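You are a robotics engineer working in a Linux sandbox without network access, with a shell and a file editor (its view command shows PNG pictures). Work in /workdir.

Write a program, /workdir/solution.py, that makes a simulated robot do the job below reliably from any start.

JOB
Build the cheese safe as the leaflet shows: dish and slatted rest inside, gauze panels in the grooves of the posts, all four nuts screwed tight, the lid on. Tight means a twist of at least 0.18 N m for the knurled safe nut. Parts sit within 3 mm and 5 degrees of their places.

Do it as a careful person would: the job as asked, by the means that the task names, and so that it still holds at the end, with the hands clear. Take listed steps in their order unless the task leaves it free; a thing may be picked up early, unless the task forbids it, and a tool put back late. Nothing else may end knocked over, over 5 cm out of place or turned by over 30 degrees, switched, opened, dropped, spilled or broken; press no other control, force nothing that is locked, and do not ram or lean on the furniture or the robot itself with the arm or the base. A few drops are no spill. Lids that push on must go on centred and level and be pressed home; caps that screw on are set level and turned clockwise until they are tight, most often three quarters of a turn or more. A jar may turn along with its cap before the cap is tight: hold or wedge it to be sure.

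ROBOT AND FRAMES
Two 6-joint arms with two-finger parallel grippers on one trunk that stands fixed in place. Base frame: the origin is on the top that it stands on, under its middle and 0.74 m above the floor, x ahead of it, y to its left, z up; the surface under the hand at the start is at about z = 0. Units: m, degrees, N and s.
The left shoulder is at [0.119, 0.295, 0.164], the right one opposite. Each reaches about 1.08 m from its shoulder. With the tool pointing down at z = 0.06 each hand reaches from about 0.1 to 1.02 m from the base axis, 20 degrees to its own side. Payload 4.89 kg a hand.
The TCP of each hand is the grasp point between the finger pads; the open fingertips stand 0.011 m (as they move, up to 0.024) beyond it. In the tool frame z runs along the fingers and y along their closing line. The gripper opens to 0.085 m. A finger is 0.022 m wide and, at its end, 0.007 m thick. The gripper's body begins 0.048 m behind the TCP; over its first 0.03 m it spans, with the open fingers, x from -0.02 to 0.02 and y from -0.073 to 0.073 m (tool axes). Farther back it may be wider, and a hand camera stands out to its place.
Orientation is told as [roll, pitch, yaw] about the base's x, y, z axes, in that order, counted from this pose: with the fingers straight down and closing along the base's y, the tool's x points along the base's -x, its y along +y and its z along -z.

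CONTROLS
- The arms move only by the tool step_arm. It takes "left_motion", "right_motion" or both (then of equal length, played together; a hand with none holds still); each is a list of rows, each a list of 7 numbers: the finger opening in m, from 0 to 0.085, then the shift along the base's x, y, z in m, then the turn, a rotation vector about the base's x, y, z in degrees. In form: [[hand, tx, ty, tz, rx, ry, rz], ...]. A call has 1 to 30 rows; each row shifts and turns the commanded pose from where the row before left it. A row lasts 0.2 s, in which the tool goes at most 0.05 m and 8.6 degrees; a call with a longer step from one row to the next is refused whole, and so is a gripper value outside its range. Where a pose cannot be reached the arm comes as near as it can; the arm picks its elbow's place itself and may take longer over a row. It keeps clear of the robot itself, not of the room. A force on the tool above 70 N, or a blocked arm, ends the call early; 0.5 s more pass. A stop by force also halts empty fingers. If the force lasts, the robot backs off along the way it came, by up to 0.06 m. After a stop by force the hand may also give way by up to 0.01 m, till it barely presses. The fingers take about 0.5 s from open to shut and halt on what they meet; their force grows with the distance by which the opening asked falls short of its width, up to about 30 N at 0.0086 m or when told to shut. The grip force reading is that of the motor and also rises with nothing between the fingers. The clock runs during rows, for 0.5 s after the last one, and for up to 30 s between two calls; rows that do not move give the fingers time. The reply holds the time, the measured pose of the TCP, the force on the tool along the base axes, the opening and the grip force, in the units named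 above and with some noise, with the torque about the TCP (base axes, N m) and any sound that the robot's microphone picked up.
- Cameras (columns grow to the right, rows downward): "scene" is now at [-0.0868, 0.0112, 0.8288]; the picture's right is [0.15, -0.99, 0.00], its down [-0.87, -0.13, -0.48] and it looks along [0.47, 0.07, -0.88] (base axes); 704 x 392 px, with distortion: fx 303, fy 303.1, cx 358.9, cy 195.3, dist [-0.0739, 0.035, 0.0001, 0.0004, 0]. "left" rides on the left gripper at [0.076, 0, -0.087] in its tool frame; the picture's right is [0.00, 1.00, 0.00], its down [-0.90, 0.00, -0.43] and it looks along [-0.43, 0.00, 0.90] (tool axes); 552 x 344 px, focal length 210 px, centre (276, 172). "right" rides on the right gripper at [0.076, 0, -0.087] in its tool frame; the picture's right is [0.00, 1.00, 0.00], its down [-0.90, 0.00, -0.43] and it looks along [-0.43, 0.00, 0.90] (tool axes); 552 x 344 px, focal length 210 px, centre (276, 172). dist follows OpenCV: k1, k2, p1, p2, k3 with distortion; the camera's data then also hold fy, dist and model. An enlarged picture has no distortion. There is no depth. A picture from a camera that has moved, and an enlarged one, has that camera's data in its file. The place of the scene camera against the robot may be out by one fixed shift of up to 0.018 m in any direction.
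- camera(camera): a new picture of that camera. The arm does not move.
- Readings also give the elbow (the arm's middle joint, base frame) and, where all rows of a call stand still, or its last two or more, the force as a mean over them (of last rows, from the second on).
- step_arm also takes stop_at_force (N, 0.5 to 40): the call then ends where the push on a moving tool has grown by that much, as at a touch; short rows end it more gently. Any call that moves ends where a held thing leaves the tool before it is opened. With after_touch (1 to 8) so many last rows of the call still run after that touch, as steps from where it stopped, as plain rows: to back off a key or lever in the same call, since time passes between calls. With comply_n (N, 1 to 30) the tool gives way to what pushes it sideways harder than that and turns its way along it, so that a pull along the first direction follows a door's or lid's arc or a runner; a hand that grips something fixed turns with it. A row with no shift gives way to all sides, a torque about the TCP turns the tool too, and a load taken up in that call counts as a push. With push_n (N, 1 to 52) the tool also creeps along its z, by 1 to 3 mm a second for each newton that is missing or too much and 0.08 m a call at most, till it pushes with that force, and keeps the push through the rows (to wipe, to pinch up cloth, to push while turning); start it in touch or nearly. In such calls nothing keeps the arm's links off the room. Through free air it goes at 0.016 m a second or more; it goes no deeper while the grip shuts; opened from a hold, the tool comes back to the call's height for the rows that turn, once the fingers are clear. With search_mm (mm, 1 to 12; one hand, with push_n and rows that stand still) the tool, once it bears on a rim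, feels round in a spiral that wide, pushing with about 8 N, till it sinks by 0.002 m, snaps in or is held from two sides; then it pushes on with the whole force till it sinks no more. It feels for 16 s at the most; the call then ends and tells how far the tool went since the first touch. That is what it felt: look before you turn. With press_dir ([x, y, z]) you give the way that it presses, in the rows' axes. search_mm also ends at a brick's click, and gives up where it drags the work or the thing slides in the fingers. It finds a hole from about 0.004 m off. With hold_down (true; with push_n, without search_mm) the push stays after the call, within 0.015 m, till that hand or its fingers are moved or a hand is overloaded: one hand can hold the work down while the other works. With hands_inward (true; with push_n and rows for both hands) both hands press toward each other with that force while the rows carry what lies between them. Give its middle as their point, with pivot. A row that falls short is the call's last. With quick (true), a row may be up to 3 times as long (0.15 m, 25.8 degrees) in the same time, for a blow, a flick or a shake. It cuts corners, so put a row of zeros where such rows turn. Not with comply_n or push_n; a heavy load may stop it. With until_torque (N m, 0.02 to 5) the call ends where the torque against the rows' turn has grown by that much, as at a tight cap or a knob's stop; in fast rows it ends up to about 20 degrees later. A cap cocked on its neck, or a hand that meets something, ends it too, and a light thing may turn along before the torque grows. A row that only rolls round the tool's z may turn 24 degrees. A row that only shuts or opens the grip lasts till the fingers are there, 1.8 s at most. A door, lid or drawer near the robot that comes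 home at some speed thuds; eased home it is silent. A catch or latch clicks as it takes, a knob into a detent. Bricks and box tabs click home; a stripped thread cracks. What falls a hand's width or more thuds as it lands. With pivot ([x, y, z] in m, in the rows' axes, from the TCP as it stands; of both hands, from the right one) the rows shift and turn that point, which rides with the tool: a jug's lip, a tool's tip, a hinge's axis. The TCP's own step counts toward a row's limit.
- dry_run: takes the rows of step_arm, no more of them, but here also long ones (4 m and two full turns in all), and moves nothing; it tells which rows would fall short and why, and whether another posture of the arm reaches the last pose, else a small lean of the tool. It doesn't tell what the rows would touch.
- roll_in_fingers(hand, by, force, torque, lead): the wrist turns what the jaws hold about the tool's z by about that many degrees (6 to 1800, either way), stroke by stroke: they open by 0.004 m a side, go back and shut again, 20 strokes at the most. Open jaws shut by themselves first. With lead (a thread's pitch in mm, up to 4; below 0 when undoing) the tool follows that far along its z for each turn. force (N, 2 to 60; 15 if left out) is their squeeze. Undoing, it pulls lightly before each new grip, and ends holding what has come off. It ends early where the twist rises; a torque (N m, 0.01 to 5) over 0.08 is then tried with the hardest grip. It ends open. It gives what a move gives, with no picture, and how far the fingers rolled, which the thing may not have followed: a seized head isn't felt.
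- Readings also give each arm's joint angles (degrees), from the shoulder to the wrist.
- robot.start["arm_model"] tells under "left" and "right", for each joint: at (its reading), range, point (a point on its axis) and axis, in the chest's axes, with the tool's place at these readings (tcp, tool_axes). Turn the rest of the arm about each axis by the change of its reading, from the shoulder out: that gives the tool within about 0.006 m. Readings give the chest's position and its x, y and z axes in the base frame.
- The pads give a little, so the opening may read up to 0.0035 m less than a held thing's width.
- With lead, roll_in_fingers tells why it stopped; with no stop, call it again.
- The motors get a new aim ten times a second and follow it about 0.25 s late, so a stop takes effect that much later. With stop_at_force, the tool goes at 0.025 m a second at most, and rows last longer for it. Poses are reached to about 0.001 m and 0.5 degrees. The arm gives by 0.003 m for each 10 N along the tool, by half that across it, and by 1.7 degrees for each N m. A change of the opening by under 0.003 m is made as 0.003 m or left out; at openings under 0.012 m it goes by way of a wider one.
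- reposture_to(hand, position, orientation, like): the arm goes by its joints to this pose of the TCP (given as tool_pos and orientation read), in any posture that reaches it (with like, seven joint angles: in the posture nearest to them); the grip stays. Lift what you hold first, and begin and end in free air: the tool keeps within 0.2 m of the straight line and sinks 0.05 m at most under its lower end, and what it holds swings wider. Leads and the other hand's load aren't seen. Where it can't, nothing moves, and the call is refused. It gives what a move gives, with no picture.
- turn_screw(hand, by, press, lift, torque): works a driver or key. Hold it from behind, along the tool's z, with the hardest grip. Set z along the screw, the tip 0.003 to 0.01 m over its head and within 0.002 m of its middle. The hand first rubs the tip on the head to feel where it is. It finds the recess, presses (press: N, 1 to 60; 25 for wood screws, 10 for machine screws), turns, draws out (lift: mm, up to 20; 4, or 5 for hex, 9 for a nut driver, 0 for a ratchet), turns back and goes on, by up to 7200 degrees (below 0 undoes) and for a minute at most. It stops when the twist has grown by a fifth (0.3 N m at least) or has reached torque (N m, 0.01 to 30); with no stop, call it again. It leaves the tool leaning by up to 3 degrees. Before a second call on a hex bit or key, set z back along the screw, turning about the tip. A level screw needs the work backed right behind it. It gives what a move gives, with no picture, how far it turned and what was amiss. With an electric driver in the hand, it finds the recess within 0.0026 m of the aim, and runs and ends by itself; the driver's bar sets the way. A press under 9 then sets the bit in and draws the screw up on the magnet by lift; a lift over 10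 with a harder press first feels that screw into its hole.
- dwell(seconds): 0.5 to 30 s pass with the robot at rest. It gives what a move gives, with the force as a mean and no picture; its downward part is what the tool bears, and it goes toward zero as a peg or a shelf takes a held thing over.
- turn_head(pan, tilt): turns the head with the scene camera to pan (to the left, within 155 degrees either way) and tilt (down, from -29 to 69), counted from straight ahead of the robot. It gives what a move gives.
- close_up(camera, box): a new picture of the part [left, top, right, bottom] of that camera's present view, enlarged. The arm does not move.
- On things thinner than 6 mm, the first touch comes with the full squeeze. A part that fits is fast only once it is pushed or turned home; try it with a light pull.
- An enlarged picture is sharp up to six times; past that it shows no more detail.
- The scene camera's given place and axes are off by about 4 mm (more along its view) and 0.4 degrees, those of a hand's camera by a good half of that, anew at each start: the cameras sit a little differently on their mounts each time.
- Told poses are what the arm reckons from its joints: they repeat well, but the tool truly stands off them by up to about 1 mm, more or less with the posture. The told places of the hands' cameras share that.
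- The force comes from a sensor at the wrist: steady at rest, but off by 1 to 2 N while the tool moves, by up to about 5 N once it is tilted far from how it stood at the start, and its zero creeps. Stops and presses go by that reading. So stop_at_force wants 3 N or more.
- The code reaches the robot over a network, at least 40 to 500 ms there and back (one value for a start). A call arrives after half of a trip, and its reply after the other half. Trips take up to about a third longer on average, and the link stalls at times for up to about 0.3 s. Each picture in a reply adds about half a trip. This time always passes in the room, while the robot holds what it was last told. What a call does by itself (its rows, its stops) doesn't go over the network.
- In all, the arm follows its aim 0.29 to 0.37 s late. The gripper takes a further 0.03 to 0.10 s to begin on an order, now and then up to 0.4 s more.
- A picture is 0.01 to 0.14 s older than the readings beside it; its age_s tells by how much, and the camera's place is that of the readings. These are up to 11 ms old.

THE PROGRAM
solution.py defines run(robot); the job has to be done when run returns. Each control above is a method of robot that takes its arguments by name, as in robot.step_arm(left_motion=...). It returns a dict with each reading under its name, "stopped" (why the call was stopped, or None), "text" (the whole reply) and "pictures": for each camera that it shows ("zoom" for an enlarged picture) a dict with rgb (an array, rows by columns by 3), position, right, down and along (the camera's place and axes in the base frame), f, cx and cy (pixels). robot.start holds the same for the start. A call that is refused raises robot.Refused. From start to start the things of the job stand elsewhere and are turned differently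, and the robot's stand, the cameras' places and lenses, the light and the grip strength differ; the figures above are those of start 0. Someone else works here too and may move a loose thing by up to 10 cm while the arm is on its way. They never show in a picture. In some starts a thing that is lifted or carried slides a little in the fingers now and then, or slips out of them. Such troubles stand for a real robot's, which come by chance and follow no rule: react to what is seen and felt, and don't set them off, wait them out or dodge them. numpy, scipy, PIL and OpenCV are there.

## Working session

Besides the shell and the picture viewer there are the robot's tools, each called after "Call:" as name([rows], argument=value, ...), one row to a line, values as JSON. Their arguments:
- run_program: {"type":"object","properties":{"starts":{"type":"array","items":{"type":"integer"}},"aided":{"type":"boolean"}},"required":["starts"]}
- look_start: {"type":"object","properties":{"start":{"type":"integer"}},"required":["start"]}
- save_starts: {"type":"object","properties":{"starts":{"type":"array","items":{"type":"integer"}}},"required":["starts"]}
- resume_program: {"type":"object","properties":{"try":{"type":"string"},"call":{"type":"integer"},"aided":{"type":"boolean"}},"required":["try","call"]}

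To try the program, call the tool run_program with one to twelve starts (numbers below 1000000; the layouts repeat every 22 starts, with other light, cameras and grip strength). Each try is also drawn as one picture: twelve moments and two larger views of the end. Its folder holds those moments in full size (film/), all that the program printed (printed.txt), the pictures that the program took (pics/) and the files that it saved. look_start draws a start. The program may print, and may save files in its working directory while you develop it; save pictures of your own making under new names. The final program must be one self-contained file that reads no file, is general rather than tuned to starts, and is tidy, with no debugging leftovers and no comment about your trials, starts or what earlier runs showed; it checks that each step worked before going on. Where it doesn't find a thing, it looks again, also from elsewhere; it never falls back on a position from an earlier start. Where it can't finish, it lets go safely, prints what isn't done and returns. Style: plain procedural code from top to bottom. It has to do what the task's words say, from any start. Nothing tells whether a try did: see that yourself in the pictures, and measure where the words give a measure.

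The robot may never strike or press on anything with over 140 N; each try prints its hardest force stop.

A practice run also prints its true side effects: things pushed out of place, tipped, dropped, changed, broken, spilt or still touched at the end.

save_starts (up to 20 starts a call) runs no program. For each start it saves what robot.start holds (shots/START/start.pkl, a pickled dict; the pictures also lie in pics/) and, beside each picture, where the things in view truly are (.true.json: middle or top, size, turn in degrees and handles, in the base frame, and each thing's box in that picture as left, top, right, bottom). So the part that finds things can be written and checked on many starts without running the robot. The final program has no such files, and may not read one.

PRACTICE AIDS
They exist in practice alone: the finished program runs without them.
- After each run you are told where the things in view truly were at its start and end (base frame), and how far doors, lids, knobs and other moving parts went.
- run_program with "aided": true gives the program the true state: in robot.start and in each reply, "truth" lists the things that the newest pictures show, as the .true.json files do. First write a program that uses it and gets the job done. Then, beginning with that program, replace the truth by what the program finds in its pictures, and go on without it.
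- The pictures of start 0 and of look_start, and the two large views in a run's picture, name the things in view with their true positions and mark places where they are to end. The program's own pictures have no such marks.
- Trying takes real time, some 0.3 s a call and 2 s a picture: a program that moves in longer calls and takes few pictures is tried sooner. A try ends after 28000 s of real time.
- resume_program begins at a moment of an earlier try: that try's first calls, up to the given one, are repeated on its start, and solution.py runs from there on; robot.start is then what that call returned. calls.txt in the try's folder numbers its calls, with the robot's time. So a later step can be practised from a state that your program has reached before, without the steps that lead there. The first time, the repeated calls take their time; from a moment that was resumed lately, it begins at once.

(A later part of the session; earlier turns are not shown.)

```bash
cd /workdir; cat src/c_arm.py
```

```text
# ---------------------------------------------------------------- the arms' shape and clearance

WRIST, OFFSET, UPPER, FORE, SHOULDER_Z = 0.2423, 0.134, 0.425, 0.392, 0.164
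ROLL_LIMIT, MARGIN = 171.0, 0.016
BRUSHED, LEEWAYS = ("post", "long", "short", "mast", "cloth"), (0.0, 0.004, 0.009)
WATCH = {"left": (70, 60), "right": (-48, -60)}


def tip_reach(width):
    """How far the fingertips stand beyond the TCP at this opening."""
    return 0.0244 - 0.0572 * (1 - np.sqrt(1 - (width / 0.1144 - 0.087) ** 2))


def posture(hand, T):
    """Where the arm's joints stand for this tool pose, or None when it is out of reach."""
    side, foot = SIDE[hand], now["foot"][hand]
    wrist = T[:3, 3] - WRIST * T[:3, 2]
    span = np.hypot(*(wrist - foot)[:2])
    if span < OFFSET + 0.012:
        return None
    pan = np.arctan2(wrist[1] - foot[1], wrist[0] - foot[0]) + side * np.arcsin(OFFSET / span)
    out, across = np.array([np.cos(pan), np.sin(pan), 0]), np.array([-np.sin(pan), np.cos(pan), 0])
    link = np.cross(T[:3, 2], across)
    if np.linalg.norm(link) < 0.3:
        return None
    link = unit(link)
    heel = wrist - 0.1 * link
    r, h = (heel - foot) @ out, heel[2] - SHOULDER_Z
    reach = np.hypot(r, h)
    if not 0.15 < reach < 0.80:
        return None
    lift = np.arctan2(h, r) + np.arccos((UPPER ** 2 + reach ** 2 - FORE ** 2) / (2 * UPPER * reach))
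    if not -15 < np.degrees(lift) < 170:
        return None
    shoulder = foot + SHOULDER_Z * Z
    return {"pan": np.degrees(pan), "inward": -side * across, "shoulder": shoulder, "wrist": wrist, "heel": heel,
            "elbow": shoulder + UPPER * (np.cos(lift) * out + np.sin(lift) * Z),
            "roll": np.degrees(np.arctan2(-link @ T[:3, 1], -link @ T[:3, 0]))}


def beads(a, b, radius, count):
    """Spheres in a row, each as x, y, z and radius."""
    return np.c_[np.linspace(a, b, count), np.full(count, radius)]


@functools.cache
def hand_spheres(width):
    tip, w = tip_reach(width), width / 2
    spheres = [beads((0, 0, -0.24), (0, 0, -0.12), 0.041, 6), beads((0, -0.02, -0.085), (0, 0.02, -0.085), 0.026, 3),
               beads((0, -0.008, -0.066), (0, 0.008, -0.066), 0.02, 2), beads((-0.045, 0, -0.103), (0.08, 0, -0.1), 0.021, 6)]
    for s in (-1, 1):
        for x in (-0.0075, 0, 0.0075):
            spheres.append(beads((x, s * (w + 0.0035), tip - 0.0035), (x, s * (w + 0.0035), tip - 0.009), 0.0037, 2))
        for x in (-0.005, 0.005):
            spheres.append(beads((x, s * (w + 0.0063), tip - 0.012), (x, s * (w + 0.0063), tip - 0.04), 0.0068, 5))
            spheres.append(beads((x, s * (w + 0.018), tip - 0.052), (x, s * (0.054 + 0.1 * w), -0.058 - 0.5 * w), 0.013, 4))
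    return np.vstack(spheres)


def moved(T, spheres):
    return np.c_[apply(T, spheres[:, :3]), spheres[:, 3]]


def arm_spheres(p):
    """The shoulder with the upper arm, and the rest of the arm up to the wrist."""
    s, e, n = p["shoulder"], p["elbow"], p["inward"]
    upper = [beads(s, s + 0.155 * n, 0.062, 7), beads(s + 0.138 * n, e + 0.138 * n, 0.052, 12),
             beads(s - 0.12 * Z, s - 0.04 * Z, 0.072, 3)]
    end = p["heel"] - 0.127 * n
    lower = [beads(e + 0.15 * n, e, 0.062, 4), beads(e, end + 0.036 * unit(end - e), 0.043, 13),
             beads(p["heel"] - 0.15 * n, p["heel"], 0.044, 5), beads(p["heel"], p["wrist"], 0.046, 4)]
    return np.vstack(upper), np.vstack(lower)


def part_spheres(kind):
    """Spheres that fill a part's solids."""
    spheres = []
    for solid in SHAPES[kind]["solids"]:
        radius = min(solid[3:6].min(), 0.012)
        half = solid[3:6] - radius
        axes = [np.linspace(-h, h, int(np.ceil(2 * h / 0.016)) + 1) for h in half]
        grid = np.stack(np.meshgrid(*axes), -1).reshape(-1, 3)
        if solid[6]:
            grid[:, :2] *= np.minimum(half[0] / (np.hypot(grid[:, :1], grid[:, 1:2]) + 1e-9), 1)
        spheres.append(np.c_[grid + solid[:3], np.full(len(grid), radius)])
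    return np.vstack(spheres)


def sphere_gap(a, b):
    return (np.linalg.norm(a[:, None, :3] - b[None, :, :3], axis=2) - a[:, 3:] - b[:, 3]).min()


def placed(solids, T):
    """Solids at a pose: their axes, middles, half sizes, and which of them are round."""
    return np.tile(T[:3, :3], (len(solids), 1, 1)), apply(T, solids[:, :3]), solids[:, 3:6], solids[:, 6] > 0


def joined(each):
    return [np.concatenate(column) for column in zip(placed(np.zeros((0, 7)), np.eye(4)), *each)]


def solids_of(names, leeway=0.0):
    """The solids of these things; those that may be brushed are made smaller by the leeway."""
    parts = [(things[name]["kind"], things[name]["pose"]) for name in names]
    return joined([placed(SHAPES[kind]["solids"] - (kind in BRUSHED) * leeway * np.array([0, 0, 0, 1, 1, 1, 0]), T) for kind, T in parts])


def solid_gap(spheres, solids):
    axes, middle, half, is_round = solids
    if not len(middle):
        return 1.0
    local = np.abs((spheres[None, :, :3] - middle[:, None]) @ axes)
    local[is_round, :, 0] = np.hypot(local[is_round, :, 0], local[is_round, :, 1])
    local[is_round, :, 1] = -1
    out = local - half[:, None]
    return (np.linalg.norm(np.maximum(out, 0), axis=2) + np.minimum(out.max(2), 0) - spheres[:, 3]).min()


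def whole_arm(hand, T, width):
    """The spheres of an arm that has its tool at this pose."""
    p = posture(hand, T)
    return np.vstack([moved(T, hand_spheres(width)), *(arm_spheres(p) if p else ())])


def clearance(hand, poses, width=None, ignore=(), load=True, alone=False):
    """The least gap between the arm, with what it holds, and everything else, over these poses; alone, the other arm does not count."""
    held = now["held"][hand]
    solids = solids_of([name for name in things if name not in [*ignore, held and held["name"]]], now["leeway"])
    mine = hand_spheres(now["width"][hand] if width is None else width)
    cargo = moved(held["pose"], part_spheres(things[held["name"]]["kind"])) if held and load else np.zeros((0, 4))
    others = None if alone else whole_arm(OTHER[hand], tool(OTHER[hand]), now["width"][OTHER[hand]])
    least = 1.0
    for T in poses:
        p = posture(hand, T)
        if p is None or abs(p["roll"]) > ROLL_LIMIT:
            return -1.0
        upper, lower = arm_spheres(p)
        end = moved(T, np.vstack([mine, cargo]))
        everything = np.vstack([upper[:-3], lower, end])
        least = min(least, solid_gap(everything, solids), sphere_gap(end, upper) - 0.005,
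                    1.0 if alone else sphere_gap(everything, others) - 0.02)
        if least < -0.02:
            break
    return least


# ---------------------------------------------------------------- moving

def take_in(reply):
    if "left_tool_pos" in reply:
        now["reply"] = reply
        for hand, held in now["held"].items():
            if held:
                things[held["name"]]["pose"] = tool(hand) @ held["pose"]
    return reply


def tool(hand):
    reply = now["reply"]
    R = Rotation.from_euler("xyz", reply[hand + "_orientation"], degrees=True).as_matrix()
    return pose(reply[hand + "_tool_pos"], R @ DOWN)


def opening(hand):
    return now["reply"][hand + "_grip_width"]


def force(hand):
    return np.array(now["reply"][hand + "_force"])


def is_holding(hand):
    held = now["held"][hand]
    return held is not None and abs(opening(hand) + 0.0008 - held["width"]) < 0.0035


def rows_for(hand, poses):
    """The rows that take the tool through these poses, from where it stands."""
    return [[now["grip"][hand], *(B[:3, 3] - A[:3, 3]).tolist(), *turn_vector(B[:3, :3] @ A[:3, :3].T).tolist()]
            for A, B in zip([tool(hand)] + poses, poses)]


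def send(hand, poses, still=2, **options):
    """Plays the poses as rows. Returns False when the call was stopped."""
    rows = rows_for(hand, poses) + [[now["grip"][hand], 0, 0, 0, 0, 0, 0]] * still
    for first in range(0, len(rows), 30):
        stopped = take_in(now["robot"].step_arm(**{hand + "_motion": rows[first:first + 30]}, **options))["stopped"]
        if now["held"][hand] and not is_holding(hand):
            name, now["held"][hand] = now["held"][hand]["name"], None
            log("SLIP", name, state(hand), stopped and stopped[:60], now["reply"].get("sound"))
            raise Trouble("the %s slipped out of the fingers" % name)
        if stopped:
            log("STOP", stopped[:90] if "as was asked" in stopped else "HARD " + stopped, state(hand), now["reply"].get("sound") or "")
            return False
    return True


def paced(curve, step, angle, ease=True):
    """Poses along a curve on 0 to 1, at most this far apart, with a soft start and end."""
    marks = np.linspace(0, 1, 13)
    probes = [curve(t) for t in marks]
    cost = [max(d / step, a / angle, 1e-9) for d, a in (apart(A, B) for A, B in zip(probes, probes[1:]))]
    total = np.r_[0, np.cumsum(cost)]
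    count = int(np.ceil(total[-1]))
    weights = [0.5] + [1.0] * (count - 1) + [0.5] if ease and total[-1] > 0.5 else [1.0] * count
    return [curve(t) for t in np.interp(np.cumsum(weights) / sum(weights) * total[-1], total, marks)]


def line(A, B, step=0.04, angle=7.5, ease=True):
    spin = turn_vector(B[:3, :3] @ A[:3, :3].T)
    return paced(lambda t: pose(A[:3, 3] + t * (B[:3, 3] - A[:3, 3]), turn(t * spin) @ A[:3, :3]), step, angle, ease)


def arc(hand, A, B):
    """The way from A to B round the arm's foot, turning the hand the way that its last joint allows."""
    foot, ends = now["foot"][hand], []
    for T in (A, B):
        p = posture(hand, T)
        if p is None:
            return None
        upright = swing(T[:3, 2], -Z) @ T[:3, :3] @ DOWN
        guess = p["pan"] + p["roll"]
        yaw = guess + wrap(yaw_of(upright) - guess)
        x, y, _ = p["wrist"] - foot
        ends.append(np.r_[np.hypot(x, y), np.arctan2(y, x), T[2, 3], yaw, turn_vector(turn(-yaw * Z) @ T[:3, :3] @ DOWN)])

    def curve(t):
        v = ends[0] + t * (ends[1] - ends[0])
        R = turn(v[3] * Z) @ turn(v[4:]) @ DOWN
        place = foot + v[0] * np.array([np.cos(v[1]), np.sin(v[1]), 0]) + WRIST * R[:, 2]
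        return pose((place[0], place[1], v[2]), R)
    return paced(curve, 0.045, 8.2)


def shortfall(hand, way, ends, enough):
    """By how much a way misses its margin; near a cramped end the margin is no wider than the room there."""
    worst, least = 0.0, min([0.009] + [room - 0.002 for _, room in ends])
    halves = [pose((P[:3, 3] + Q[:3, 3]) / 2, turn(turn_vector(Q[:3, :3] @ P[:3, :3].T) / 2) @ P[:3, :3]) for P, Q in zip(way, way[1:])]
    for T in way[::-1] + halves:
        margin = min([MARGIN] + [room - 0.002 + 0.25 * np.hypot(*(T - end)[:2, 3]) for end, room in ends])
        room = clearance(hand, [T])
        worst = max(worst, margin - room if room > least else 1.0)
        if worst > enough:
            break
    return worst


def route(hand, goal, start=None):
    """The lowest clear way to the goal: up, across and down. None when there is none."""
    start = tool(hand) if start is None else start
    if clearance(hand, [goal]) < 0:
        return None
    ends = [(T, clearance(hand, [T]) - now["leeway"]) for T in (start, goal)]
    low = min(start[2, 3], goal[2, 3])
    heights = [(start[2, 3], goal[2, 3])] + [(max(z, start[2, 3]), max(z, goal[2, 3])) for z in np.arange(low + 0.04, 0.5, 0.04)]
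    best = (MARGIN, None)
    for za, zb in heights:
        A, B = raised(start, za - start[2, 3]), raised(goal, zb - goal[2, 3])
        across = arc(hand, A, B)
        if across is not None:
            way = (line(start, A) if za > start[2, 3] else []) + across + (line(B, goal) if zb > goal[2, 3] else [])
            best = min(best, (shortfall(hand, [start] + way, ends, best[0]), way), key=lambda b: b[0])
            if best[0] <= 0:
                break
    return best[1]


def detour(hand, goal):
    """A way to the goal through a pose in the open, for where there is no plain one. None when there is none."""
    for pan, (reach, height) in itertools.product((0, -25, 25), ((0.42, 0.3), (0.34, 0.16))):
        between = pose(now["foot"][hand] + turn(pan * Z) @ (reach, -SIDE[hand] * OFFSET, height), pointing(pan))
        second = route(hand, goal, between)
        first = second and route(hand, between)
        if first:
            return first + second
    return None


def is_taken(hand, way):
    """Whether the robot itself would take this way to its end."""
    way = way[::-1][::len(way) // 28 + 1][::-1]
    return "fall short" not in now["robot"].dry_run(**{hand + "_motion": rows_for(hand, way)})["text"]


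def give_leeway():
    """Lets the arms pass closer to things from now on. Returns False when they may come no closer."""
    before, now["leeway"] = now["leeway"], min((leeway for leeway in LEEWAYS if leeway > now["leeway"]), default=LEEWAYS[-1])
    log("LEEWAY", now["leeway"])
    return now["leeway"] > before


def travel(hand, goal, way=None):
    way = way or route(hand, goal) or detour(hand, goal)
    while way is None:
        if not give_leeway():
            raise Trouble("the %s arm has no clear way" % hand)
        way = route(hand, goal) or detour(hand, goal)
    arrived = send(hand, way)
    distance, angle = apart(tool(hand), goal)
    if not arrived or distance > 0.006 or angle > 2.5:
        raise Trouble("the %s arm did not arrive" % hand)


def creep(hand, goal, step=0.001, limit=4.0):
    """Moves in a straight line. Returns False where the tool touched something on the way."""
    return send(hand, line(tool(hand), goal, step, 1.0, ease=False), stop_at_force=limit)


def lift_clear(hand):
    """Raises the hand, and what it holds, straight up until it is free of everything."""
    heights = np.arange(0.035, 0.2, 0.02)
    rise = next((h for h in heights if clearance(hand, [raised(tool(hand), h)]) > 0.002), heights[0])
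    creep(hand, raised(tool(hand), rise), 0.005, 15.0)


def straighten(hand):
    """Brings an arm that stands with its shoulder or elbow turned over into the posture that all ways are planned for."""
    for pan, reach, height in itertools.product((0, 25, -25, 50), (0.36, 0.26), (0.42, 0.5)):
        p = posture(hand, tool(hand))
        if p and np.linalg.norm(p["elbow"] - now["reply"][hand + "_elbow"]) < 0.1:
            return
        place = now["foot"][hand] + turn(pan * Z) @ (reach, -SIDE[hand] * OFFSET, height)
        like = [-SIDE[hand] * pan, 0, 0, 90, 90, 90, -SIDE[hand] * pan]
        try:
            take_in(now["robot"].reposture_to(hand=hand, position=place.tolist(), orientation=[0, 0, 0], like=like))
        except now["robot"].Refused:
            continue
    raise Trouble("the %s arm stands turned over" % hand)


def site():
    """The free ground between the trays, where both arms reach all of the safe."""
    return np.array([0.41, (things["rack"]["pose"][1, 3] + things["tray"]["pose"][1, 3]) / 2, 0])


def park(hand):
    """Takes an arm out of the other's way; where it can, so that its camera watches the site from the side."""
    goals = [viewpoint(site() + 0.15 * Z, 0.44, yaw, 52) for yaw in WATCH[hand]]
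    goals += [pose((0.5, site()[1] + SIDE[hand] * aside, 0.37), DOWN) for aside in (0.4, 0.35, 0.3, 0.25, 0.2, 0.15)]
    for goal in goals:
        way = clearance(hand, [goal]) > 0.015 and route(hand, goal)
        if way and is_taken(hand, way):
            return travel(hand, goal, way)


def work_with(hand):
    if now["working"] != hand:
        park(OTHER[hand])
        now["working"] = hand


def set_grip(hand, width):
    now["grip"][hand] = float(np.clip(width, 0, OPEN))
    send(hand, [], still=1)
    now["width"][hand] = opening(hand)


def begin(robot):
    things.clear()
    SHAPES["safe"] = SHAPES["base"]
    now.clear()
    now.update(robot=robot, reply=robot.start, held=dict.fromkeys(HANDS), grip=dict.fromkeys(HANDS, OPEN),
               width=dict.fromkeys(HANDS, OPEN), mount={hand: np.eye(4) for hand in HANDS}, built={}, working=None, leeway=0.0)
    now.update({"first seen": {}, "set aside": [], "missed": 0, "deadline": PATIENCE, "chance": np.random.default_rng(0)})
    chest = np.array(robot.start["chest position"]) * (1, 1, 0)
    now["foot"] = {hand: chest + robot.start["arm_model"][hand]["point"][0] for hand in HANDS}
    note("mast", "mast", pose(chest - 0.02 * X))
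    note("table", "table", np.eye(4))
```

```bash
cd /workdir; sed -n 222,325p src/f_hand.py
```

```text
# ---------------------------------------------------------------- getting a fallen panel up

SCOOP_OPENING = 0.03

# The marks of the strokes that tip a panel up: its tilt, the fingers' pitch, and how far the fingertip is past its edge.
LEVERS = np.array([[(0, 68, 0), (0, 68, 0.0035), (15, 52, 0.0035), (35, low + 8, 0.0035), (50, low, 0.0035),
                    (high, low, 0.004), (high, low, 0.012), (high, high + 6, 0.012)] for low, high in ((21, 63), (32, 71))])


def shelf():
    """The room in which a loose board lies beyond the rack."""
    return placed(np.array([box(0.215, 0.005, 0.075, 0.15, 0, TRAY_TOP)]), things["rack"]["pose"])


def plan_scoop(hand, name):
    """The best way to get a finger under a fallen panel's edge, or None.

    It is the grasp, the tool's poses beside and under the edge, all in the part's axes, and the shift that tips the panel up.
    """
    part, half = things[name]["pose"], SHAPES[things[name]["kind"]]["solids"][0, 3:6]
    up, options = np.copysign(Y, part[2, 1]), []
    for inward, share, pitch, roll, depth in itertools.product((Z, -Z, X, -X), (0, 0.3, -0.3, 0.6, -0.6), (35, 45, 55), (1, -1), (0.014, 0.009, 0.006)):
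        along, ahead = np.cross(up, inward), part[:3, :3] @ inward
        edge, angle = (Z + share * along - inward) * half, pitch + np.degrees(np.arcsin(ahead[2]))
        grasp = pose(edge + (depth - tip_reach(2 * half[1])) * inward, np.c_[roll * along, roll * up, inward])
        under = pose(edge - up * half + 0.0015 * inward, turn(angle * along)) @ shifted(grasp, SCOOP_OPENING / 2 * up - edge)
        beside = shifted(under, -(depth * np.cos(np.radians(angle)) + 0.005) * inward)
        lift = 2 * abs(inward @ half) * (ahead - (part @ under)[:3, 2]) + 0.012 * unit(ahead * (1, 1, 0)) - 0.004 * Z
        cost = awkwardness(hand, part @ under) + angle / 25 - 100 * depth + abs(share) + 12 * abs(inward[0]) * half[0] + whim()
        if 10 < angle < 60 and abs(part[2, :3] @ along) < 0.25 and abs(part[2, 1]) > 0.85 and cost < np.inf:
            options.append((cost, len(options), grasp, beside, under, lift))
    for cost, _, grasp, beside, under, lift in sorted(options):
        way = [shifted(part @ under, t * lift) for t in (0, 0.5, 1)]
        room = min(clearance(hand, way, ignore=[name]), solid_gap(moved(part @ beside, hand_spheres(SCOOP_OPENING)), shelf()))
        if room > 0.0005 and cramp(hand, part @ beside, None, 0.06, [name]) < np.inf and can_reach(hand, part @ beside):
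            log("scoop plan", name, "cost %.2f" % cost, show(grasp), "under", show(part @ under @ pose(R=DOWN)), "lift", np.round(lift, 3))
            return grasp, beside, under, lift
    return None


def take_tipped(hand, name, grasp):
    """Takes a panel whose raised edge lies between the open fingers; where that is a rail, it counts as the upper one."""
    if grasp[2, 2] > 0.5:
        grasp = inverse(OVERTURNS[things[name]["kind"]]) @ grasp
    things[name]["pose"] = tool(hand) @ inverse(grasp)
    take_up(hand, name, grasp)


def scoop(hand, name):
    """Slips a finger under the edge of a fallen panel, tips the panel up and takes it. Returns False where there is no way."""
    work_with(hand)
    set_grip(hand, SCOOP_OPENING)
    plan = plan_scoop(hand, name)
    if plan is None:
        return False
    grasp, beside, under, lift = plan
    reach_for(hand, name, beside)
    under = shifted(tool(hand), things[name]["pose"][:3, :3] @ (under - beside)[:3, 3])
    send(hand, line(tool(hand), under, 0.003, ease=False) + line(under, shifted(under, lift), 0.005), still=1, stop_at_force=6.0)
    log("scooped", state(hand))
    take_tipped(hand, name, grasp)
    put_down(hand)
    return True


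def hinge_of(kind, part, outward, share=0.0):
    """Axes on the ground at one edge of a lying panel, in the panel's axes: x points out from it, and z up."""
    half, up = SHAPES[kind]["solids"][0, 3:6], np.copysign(Y, part[2, 1])
    along = np.cross(up, outward)
    return pose((Z + outward + share * along - up) * half, np.c_[outward, along, up])


def fingertips_behind(hand, name, hinge):
    """Yields the clear tool poses that have the shut fingertips on the ground just outside an edge, the easiest first."""
    block = np.array(list(itertools.product(np.linspace(-0.011, 0.011, 9), np.linspace(-0.007, 0.007, 5), tip_reach(0) - np.arange(4) * 0.003)))
    options = []
    for lean, side, yaw in [(0, 0, yaw) for yaw in range(0, 360, 90)] + list(itertools.product((15, 30, 45), (0, 45, -45, 80, -80), range(0, 360, 90))):
        R = turn(side * Z) @ turn(lean * Y) @ pointing(yaw)
        points = block @ R.T
        low = points[points[:, 2] < points[:, 2].min() + 0.008]
        T = hinge @ pose((0.003 - low[:, 0].min(), -low[:, 1].mean(), 0.001 - low[:, 2].min()), R)
        options.append((awkwardness(hand, T) + abs(side) / 200 + whim() / 4, len(options), T))
    for cost, _, T in sorted(options):
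        if cost < np.inf and clearance(hand, [T], 0.0, [name], alone=True) > -0.0015 and clearance(hand, [backed_off(T, 0.04)], 0.0, [name], alone=True) > 0.004:
            yield T


def lever_pose(hinge, length, roll, mark):
    """The tool's pose with the lower fingertip at the free edge of a panel that is tipped about a hinge."""
    tilt, pitch, depth = mark
    R = turn(pitch * Y) @ np.c_[roll * Y, roll * Z, X]
    tip = turn(tilt * Y) @ (depth - length, 0, 0.0036)
    return hinge @ pose(tip - R @ (0, -roll * SCOOP_OPENING / 2, tip_reach(SCOOP_OPENING)), R)


def plan_lever(hand, name, part):
    """The best way to tip a panel that lies at this pose up against the other hand's fingertips, or None.

    It is the other tool's pose, this tool's poses from the first touch on, and the grasp, all in the part's axes.
    """
    kind, options = things[name]["kind"], []
    for inward, share, roll, (steep, marks) in itertools.product((Z, -Z, X, -X), (0, 0.4, -0.4), (1, -1), enumerate(LEVERS)):
        hinge, length = hinge_of(kind, part, inward, share), 2 * abs(inward @ SHAPES[kind]["solids"][0, 3:6])
```

```bash
cd /workdir; cat src/g_steps.py src/z_run.py; cat exp/h2.py; cat exp/drop.py
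```

```text
# ---------------------------------------------------------------- getting ready

def note_rack(rack):
    note("rack", "stand", rack)
    for k, (kind, T) in enumerate(RACK):
        note("%s %d" % (kind, k), kind, rack @ T)


def look_round():
    """Finds the base and both trays, and notes what the arms must keep off."""
    for hand in HANDS:
        straighten(hand)
        send(hand, line(tool(hand), raised(tool(hand), 0.39 - tool(hand)[2, 3])), still=0)
    pic = survey("right", ("safe", "frame", "lid"), (0.08, 0.5, -0.45, 0.25))
    tray = things["frame"]["pose"][:3, 3] * (1, 1, 0) - 0.056 * X
    note("tray", "tray", pose(tray))
    note("leaflet", "leaflet", pose(tray + (0.16, -0.075, 0)))
    note("furniture", "beyond", pose(tray + (0.335, 0.335, 0)))
    note_cloth(pic)
    for k, place in enumerate(brass_spots(pic, area_round(tray, 0.33))):
        note("nut %d" % k, "nut", pose(place * (1, 1, 0)))
    pic = survey("left", ("rack",), (0.15, 0.55, 0.15, 0.6))
    note_rack(things["rack"]["pose"])
    for name in ("rest", "dish"):
        spot("left", name, pic, area_round(things["rack"]["pose"][:3, 3] + 0.1 * X, 0.35))


def sliding_way(grasp, goal):
    """The clearest way along which the right hand can slide the base to the goal, and how much room it has."""
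    start, best = things["safe"]["pose"], (-1.0, None)
    now["held"]["right"] = {"name": "safe", "pose": inverse(grasp), "width": 0.043}
    for share, turned in ((0.5, 0.5), (0.7, 0.0), (0.25, 0.0), (0.25, 1.0), (0.0, 0.0)):
        place = start[:3, 3] + (goal - start)[:3, 3] * (share, 1, 0)
        between = pose(place, turn(turned * wrap(yaw_of(goal) - yaw_of(start)) * Z) @ start[:3, :3])
        way = line(start @ grasp, between @ grasp, 0.012, 4.0) + line(between @ grasp, goal @ grasp, 0.012, 4.0)
        rooms = np.minimum([clearance("right", [T], 0.044, ["table"]) for T in [start @ grasp] + way], 0.015)
        best = max(best, (rooms.min() - min(rooms[0], 0) + 0.1 * rooms.mean(), way), key=lambda b: b[0])
    now["held"]["right"] = None
    return best


def draw_base_out():
    """Slides the base to the site."""
    for _ in range(4):
        base = things["safe"]["pose"]
        goal = pose(site() + base[2, 3] * Z, yaw=90 + 180 * np.round((yaw_of(base) - 90) / 180))
        if apart(base, goal)[0] < 0.03 and apart(base, goal)[1] < 15:
            return
        options = []
        for side in (1, -1):
            for yaw in (90, -90):
                grasp = pose((side * 0.0412, 0, 0.038), pointing(yaw))
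                if cramp("right", base @ grasp, 0.044, 0.15, ["safe"]) < 0.5:
                    options.append((sliding_way(grasp, goal)[0] - abs(posture("right", base @ grasp)["roll"]) / 1e5, grasp))
        room, grasp = max(options, key=lambda option: option[0], default=(-1, None))
        log("drag room", room)
        if room < -0.004:
            raise Trouble("there is no room to slide the base out")
        set_grip("right", 0.047)
        travel("right", raised(base @ grasp, 0.15))
        if measure("right", "safe", 0.002):
            base = things["safe"]["pose"]
            send("right", line(tool("right"), raised(base @ grasp, 0.14)), still=0)
            if creep("right", raised(base @ grasp, 0.01), 0.005, 6.0):
                creep("right", raised(base @ grasp, -0.0005))
                log("in slot", show(inverse(base) @ tool("right")), state("right"))
                if tool("right")[2, 3] < base[2, 3] + 0.04:
                    set_grip("right", 0.0)
                    grasp = inverse(base) @ tool("right")
                    if opening("right") > 0.038:
                        send("right", sliding_way(grasp, goal)[1] or [], stop_at_force=25.0)
                        things["safe"]["pose"] = tool("right") @ inverse(grasp)
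                    set_grip("right", 0.046)
            send("right", line(tool("right"), raised(tool("right"), 0.19 - tool("right")[2, 3]), 0.02))
        if not measure("right", "safe", 0.003):
            locate("safe", "safe", things["safe"]["pose"][:3, 3])
    raise Trouble("the base could not be slid out")


def prepare(hand, names):
    """Calibrates a hand's camera, and corrects the poses of the things that it has found before."""
    work_with(hand)
    try:
        calibrate(hand)
    except Trouble as trouble:
        log("TROUBLE", trouble)
        locate("safe", "safe", things["safe"]["pose"][:3, 3])
        calibrate(hand)
    for name in names:
        if name in things:
            pics = [now["first seen"].pop(name)]
            things[name]["pose"], _ = fit(name, things[name]["pose"], pics, (0.004,) * 3 + (0.3,) * 3, ignore=list(things))
            log("refit", name, show(things[name]["pose"]), "%.2f" % _)


def get_ready():
    look_round()
    prepare("right", ("frame", "lid"))
    draw_base_out()
    prepare("left", ("rack", "rest"))
    note_rack(things["rack"]["pose"])
    now["first seen"].clear()  # dev


# ---------------------------------------------------------------- the steps of the leaflet

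# For each kind, in the leaflet's order: the hand that sets it in, its places in the safe, its turns that are all
# the same there, and the heights over its place at which it enters something.
STEPS = {
    "dish": ("left", [pose(SEAT * Z)], ANY_WAY, [0.005]),
    "rest": ("left", [pose(SEAT * Z)], (0, 180), [0.005]),
    "post": ("left", [pose((x, y, SEAT), yaw=yaw) for (x, y), yaw in zip(CORNERS, (180, 270, 0, 90))], (0,), [0.144, 0.121, 0.005]),
    "long": ("left", [pose((0, y, PANEL_SEAT)) for y in (-0.062, 0.062)], (0, 180), [0.11]),
    "short": ("left", [pose((x, 0, PANEL_SEAT), yaw=90) for x in (-0.095, 0.095)], (0, 180), [0.11]),
    "frame": ("right", [pose(0.131 * Z)], (0, 180), [0.028, 0.004]),
    "nut": ("right", [pose((x, y, 0.143 + NUT_REST)) for x, y in CORNERS], ANY_WAY, [0.016 - NUT_REST]),
    "lid": ("right", [pose(0.135 * Z)], (0, 180), [0.008]),
}


def free_places(kind):
    _, places, turns, _ = STEPS[kind]
    return [place @ pose(yaw=yaw) for place in places for yaw in turns
            if all(other != kind or apart(place, taken)[0] > 0.01 for other, taken in now["built"].values())]


def take_for(name, places, rise):
    """Takes a part with a hand that can bring it to one of these places. Returns that hand and the place's number."""
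    kind = things[name]["kind"]
    for hand in (STEPS[kind][0], OTHER[STEPS[kind][0]]):
        work_with(hand)
        set_grip(hand, GRIPS[kind][3])
        grasp = plan_grasp(hand, name, places, rise) if places else None
        if grasp is not None:
            reach_for(hand, name, grasp)
            take_up(hand, name, grasp)
            return hand, best_place(hand, kind, grasp, places, rise)[1]
    return None, None


def restack(name):
    """Sets a part that cannot go straight into the safe down anew on free ground, as near upright as the hand can turn it."""
    kind = things[name]["kind"]
    for landings in landings_of(kind):
        places = spare_places(name, landings)
        hand, number = take_for(name, places, 0.04)
        if hand:
            return put_down(hand, [places[number]] + sorted(places, key=lambda place: apart(place, places[number])[1]))
    if not (kind in PANELS and raise_panel(name) or things.pop("cloth", None)):
        raise Stuck("no hand can take the %s" % name)


def set_in(name):
    """Takes a part from where it lies and sets it into a free place of the safe. Returns that place, or None."""
    kind = things[name]["kind"]
    places, entries = free_places(kind), STEPS[kind][3]
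    hand, number = take_for(name, [things["safe"]["pose"] @ place for place in places], entries[0] + 0.03)
    if hand is None:
        return restack(name)
    place = places[number]
    for _ in range(6 if kind in PANELS else 3):
        line_up(hand, place, entries[0] + 0.014)
        checkpoint(name + " lined up", place=place)
        if lower(hand, place, entries):
            if kind == "lid":
                creep(hand, aim(hand, place, -0.008), 0.001, 12.0)
            let_go(hand)
            return place if sits_in(hand, name, place) else None
        creep(hand, aim(hand, place, entries[0] + 0.02), 0.005, 20.0)
    raise Trouble("the %s did not go in" % name)


def regain(name):
    """After a mishap: frees the hand and finds the safe again. Returns the part's place if it has ended up in one."""
    hand = now["working"]
    if now["held"][hand]:
        lift_clear(hand)
        put_down(hand)
    set_grip(hand, 0.04)
    lift_clear(hand)
    if not (look_at(hand, middle_of("safe", things["safe"]["pose"]), 0.3, ignore=["safe", name]) and measure(hand, "safe", 0.004)):
        locate("safe", "safe", things["safe"]["pose"][:3, 3])
    last = inverse(things["safe"]["pose"]) @ things[name]["pose"]
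    place = min(free_places(things[name]["kind"]), key=lambda place: np.dot(apart(place, last), (1, 1e-4)))
    return place if np.hypot(*(place - last)[:2, 3]) < 0.015 and sits_in(now["working"], name, place) else None


def find_again(name):
    """Looks for a part anew: if it has not been carried far, first where it last rested."""
    kind, last = things[name]["kind"], things[name]["pose"]
    note(name, kind, things[name].get("from", last))
    if np.hypot(*(things[name]["pose"] - last)[:2, 3]) > 0.04 or not confirm(now["working"], name):
        locate(name, kind, middle_of(kind, last))


def make_room(name):
    """Sets the loose part that stands nearest to a hemmed-in one aside. Returns False when there is none."""
    spheres = moved(things[name]["pose"], part_spheres(things[name]["kind"]))
    loose = [other for other in things if things[other]["kind"] in ("post", *PANELS) and other not in (name, *now["set aside"])]
    for gap, other in sorted((solid_gap(spheres, solids_of([other])), other) for other in loose):
        if gap < 0.09:
            log("MAKE ROOM", other, "%.3f" % gap)
            now["set aside"].append(other)
            try:
                restack(other)
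            except Stuck:
                continue
            except Trouble as trouble:
                log("TROUBLE", trouble)
                regain(other)
            find_again(other)
            return True
    return False


def next_part(kind, passed=()):
    """The name of the next loose part of a kind, with its pose known."""
    hand = STEPS[kind][0]
    work_with(hand)
    for name in sorted((name for name in things if things[name]["kind"] == kind), key=lambda name: things[name]["pose"][:2, 3] @ (-0.3, 1)):
        if name in things and name not in passed and (kind not in ROUND or confirm(hand, name)):
            return name
    if passed:
        return None
    name = "%s %d" % (kind, 10 + len(now["built"]))
    locate(name, kind, things["rack"]["pose"][:3, 3] + 0.23 * X if hand == "left" else things["tray"]["pose"][:3, 3] - 0.2 * X)
    return name


def install(kind):
    """Sets one part of a kind into the safe, starting anew from wherever it is when something goes wrong."""
    now.update(leeway=0.0, missed=0, tried=[], deadline=now["reply"]["clock"] + PATIENCE)
    name, passed = next_part(kind), []
    while in_time():
        try:
            place = set_in(name)
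        except Stuck:
            log("STUCK", name, show(things[name]["pose"]))
            checkpoint("stuck " + name)
            passed.append(name)
            name = next_part(kind, passed)
            if name is None:
                if not (give_leeway() or make_room(passed[0])):
                    raise
                name, passed = passed[0], []
            continue
        except Trouble as trouble:
            log("TROUBLE", trouble)
            checkpoint("trouble " + name)
            now["missed"] += isinstance(trouble, Missed)
            place = regain(name)
        if place is not None:
            build_in(name, screw_tight(now["working"], name, place) if kind == "nut" else place)
            checkpoint(name + " done")
            return
        find_again(name)
    raise Trouble("the %s could not be set in" % name)


def finish():
    """Puts back what is still held and takes both hands clear."""
    for hand in sorted(HANDS, key=lambda hand: hand != now["working"]):
        try:
            if now["held"][hand]:
                lift_clear(hand)
                put_down(hand)
            if "rack" in things:
                park(hand)
        except (Trouble, now["robot"].Refused) as trouble:
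            print("The %s hand could not be cleared: %s." % (hand, trouble))


def run(robot):
    robot = Counting(robot)  # dev
    begin(robot)
    to_do = [kind for kind, (_, places, _, _) in STEPS.items() for _ in places]
    try:
        get_ready()
        checkpoint("ready")
        while to_do:
            install(to_do[0])
            to_do.pop(0)
        print("The cheese safe is built.")
    except (Trouble, robot.Refused) as trouble:
        log(traceback.format_exc())
        checkpoint("failed")
        print("Stopped because %s. Not yet in place: %s." % (trouble, ", ".join(to_do)))
    finish()
DROPS = {}
LIMIT = 470
ALL_LEVERS = LEVERS.copy()
STAND = np.array([[(0, 68, 0), (0, 68, .0035), (20, 68, .0035), (45, 68, .0035), (70, 70, .003), (86, 78, .001), (86, 78, -.02)]])
MODE, CHUNK, CURRENT = [0], [True], [None]
_send, _take_tipped, _put_down = send, take_tipped, put_down
class TimeUp(Exception): pass
def truth(name):
    kind = things[name]["kind"]; m = middle_of(kind, things[name]["pose"])
    L = sorted([t for t in now.get("truth") or [] if kind in t["name"]], key=lambda t: np.linalg.norm(np.array(t["centre"]) - m))
    log("STATE", name, np.round(m, 3), show(things[name]["pose"]), "TRUE", [(t["centre"], t["yaw"], t["tilt"]) for t in L[:1]])
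def send(hand, poses, still=2, **o):
    if now["reply"]["clock"] > LIMIT + 25: raise TimeUp()
    if o.get("stop_at_force") == 30.0 and CHUNK[0]:
        rows = rows_for(hand, poses); other = OTHER[hand]
        log("stroke rows", len(rows))
        for i in range(0, len(rows), 6):
            r = take_in(now["robot"].step_arm(**{hand + "_motion": rows[i:i + 6]}, **o))
            log("chunk", i, "lag", show(inverse(poses[min(i + 5, len(rows) - 1)]) @ tool(hand)), state(hand), "| stop F", r[other + "_force"], r["stopped"], r.get("sound") or "")
            now["robot"].camera(camera=other); truth(CURRENT[0])
            if r["stopped"]: return False
        return True
    return _send(hand, poses, still, **o)
def take_tipped(hand, name, grasp):
    now["robot"].camera(camera=OTHER[hand]); truth(name)
    if MODE[0] == 2:
        send(hand, line(tool(hand), backed_off(tool(hand), 0.04), 0.015))
        raise Done()
    _take_tipped(hand, name, grasp)
def lay(name):
    rng = RNG[0]
    places = [raised(p, 0.012) for p in spare_places(name, [turn(s * 40 * X) for s in (1, -1)])]
    rng.shuffle(places)
    hand, k = take_for(name, places[:14], 0.02)
    if not hand: hand, k = take_for(name, places, 0.02)
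    if not hand: return log("NO LAY", name)
    travel(hand, places[k] @ inverse(now["held"][hand]["pose"]))
    now["held"][hand] = None; del things[name]["from"]; set_grip(hand, 0.085)
    send(hand, line(tool(hand), raised(tool(hand), 0.1)))
    log("DROPPED", name, show(things[name]["pose"]))
    find_again(name); truth(name)
def run(robot):
    global LEVERS
    def body():
        global LEVERS
        start(robot); rng = RNG[0]; MODE[0] = int(rng.integers(3))
        now.update(leeway=0.0, missed=0, tried=[], deadline=LIMIT + 30)
        name = CURRENT[0] = next_part("long" if rng.random() < 0.5 else "short")
        for cycle in range(8):
            if now["reply"]["clock"] > LIMIT - 70: break
            LEVERS = [ALL_LEVERS[:1], ALL_LEVERS[1:], STAND][MODE[0]]
            now.update(leeway=0.0, missed=0)
            try:
                if abs(things[name]["pose"][2, 1]) < 0.97:
                    if now["reply"]["clock"] > LIMIT - 100: break
                    lay(name)
                    if abs(things[name]["pose"][2, 1]) < 0.97: log("NOT FLAT"); continue
                checkpoint("flat " + name)
                log("MODE", MODE[0])
                if any(lever(hand, name) for hand in HANDS): log("RESULT levered mode", MODE[0])
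                elif any(shove(hand, name) for hand in HANDS):
                    log("RESULT shoved"); find_again(name); truth(name); continue
                else: log("RESULT no plan mode", MODE[0]); MODE[0] = (MODE[0] + 1) % 3; continue
            except Done: log("RESULT stand done")
            except Trouble as t:
                log("RESULT TROUBLE mode", MODE[0], t)
                hand = now["working"]
                if now["held"][hand]: lift_clear(hand); put_down(hand)
                set_grip(hand, 0.04); lift_clear(hand)
            find_again(name); truth(name)
            log("RESULT tilt %.0f mode" % tilt_of(things[name]["pose"]), MODE[0])
            MODE[0] = (MODE[0] + 1) % 3; CHUNK[0] = cycle < 1 or rng.random() < 0.4
    guarded(body)
# practice harness: lets parts fall on purpose to exercise the recovery
RNG = [None]
LEFT = {}
WORD = {"post": "post", "nut": "nut", "long": "long", "short": "short", "dish": "dish", "rest": "rest", "lid": "lid", "frame": "frame"}
HOME = {}
NEAR = [0.55]
_line_up, _locate = line_up, locate
def drop(hand, goal):
    rng, held = RNG[0], now["held"][hand]
    name = held["name"]; way = None
    HOME[name] = things[name]["from"]
    if rng.random() < NEAR[0]:
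        G = shifted(HOME[name], (rng.normal() * 0.001, rng.normal() * 0.001, rng.uniform(0.025, 0.16))) @ inverse(held["pose"])
        way = clearance(hand, [G]) > 0 and route(hand, G)
    if not way:
        way = route(hand, goal) or detour(hand, goal) or [tool(hand)] * 3
        way = way[:max(2, int(len(way) * rng.uniform(0.15, 0.9)))]
    rows = rows_for(hand, way)
    for r in rows[-1:]: r[0] = opening(hand) + 0.006
    rows.append([rows[-1][0], 0, 0, 0, 0, 0, 0])
    for i in range(0, len(rows), 30): take_in(now["robot"].step_arm(**{hand + "_motion": rows[i:i + 30]}))
    now["held"][hand] = None; now["grip"][hand] = rows[-1][0]
    log("DROPPED", name, show(things[name]["pose"]))
    raise Trouble("dropped")
class Done(Exception): pass
FAKE = set()
def line_up(hand, place, height):
    name = now["held"][hand]["name"]; kind = things[name]["kind"]
    LEFT.setdefault(name, DROPS.get(kind, 0))
    if LEFT[name] > 0:
        LEFT[name] -= 1
        drop(hand, aim(hand, place, height + 0.012))
    if kind in FAKE:
        put_down(hand); raise Done()
    _line_up(hand, place, height)
def locate(name, kind, near):
    try: _locate(name, kind, near)
    finally:
        m = middle_of(kind, things[name]["pose"]) if name in things else near
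        L = sorted([t for t in now.get("truth") or [] if WORD.get(kind, "base") in t["name"]], key=lambda t: np.linalg.norm(np.array(t["centre"]) - m))
        log("LOCATED" if name in things else "LOST", name, np.round(m, 3), "tilt %.0f" % (tilt_of(things[name]["pose"]) if name in things else -1), "TRUE", [(t["centre"], t["yaw"], t["tilt"]) for t in L[:1]])
def attempt(kind):
    try: install(kind)
    except Done: log("FAKE DONE", kind)
    except Trouble as t:
        log("GAVE UP", kind, t); checkpoint("gave up")
        for h in HANDS:
            if now["held"][h]: lift_clear(h); put_down(h)
TRIES = 16
def start(robot):
    robot = Counting(robot); begin(robot); now["keep"] = True
    RNG[0] = np.random.default_rng(int(abs(robot.start["left_tool_pos"][0] + robot.start["right_tool_pos"][1]) * 1e4))
    get_ready(); checkpoint("ready")
```

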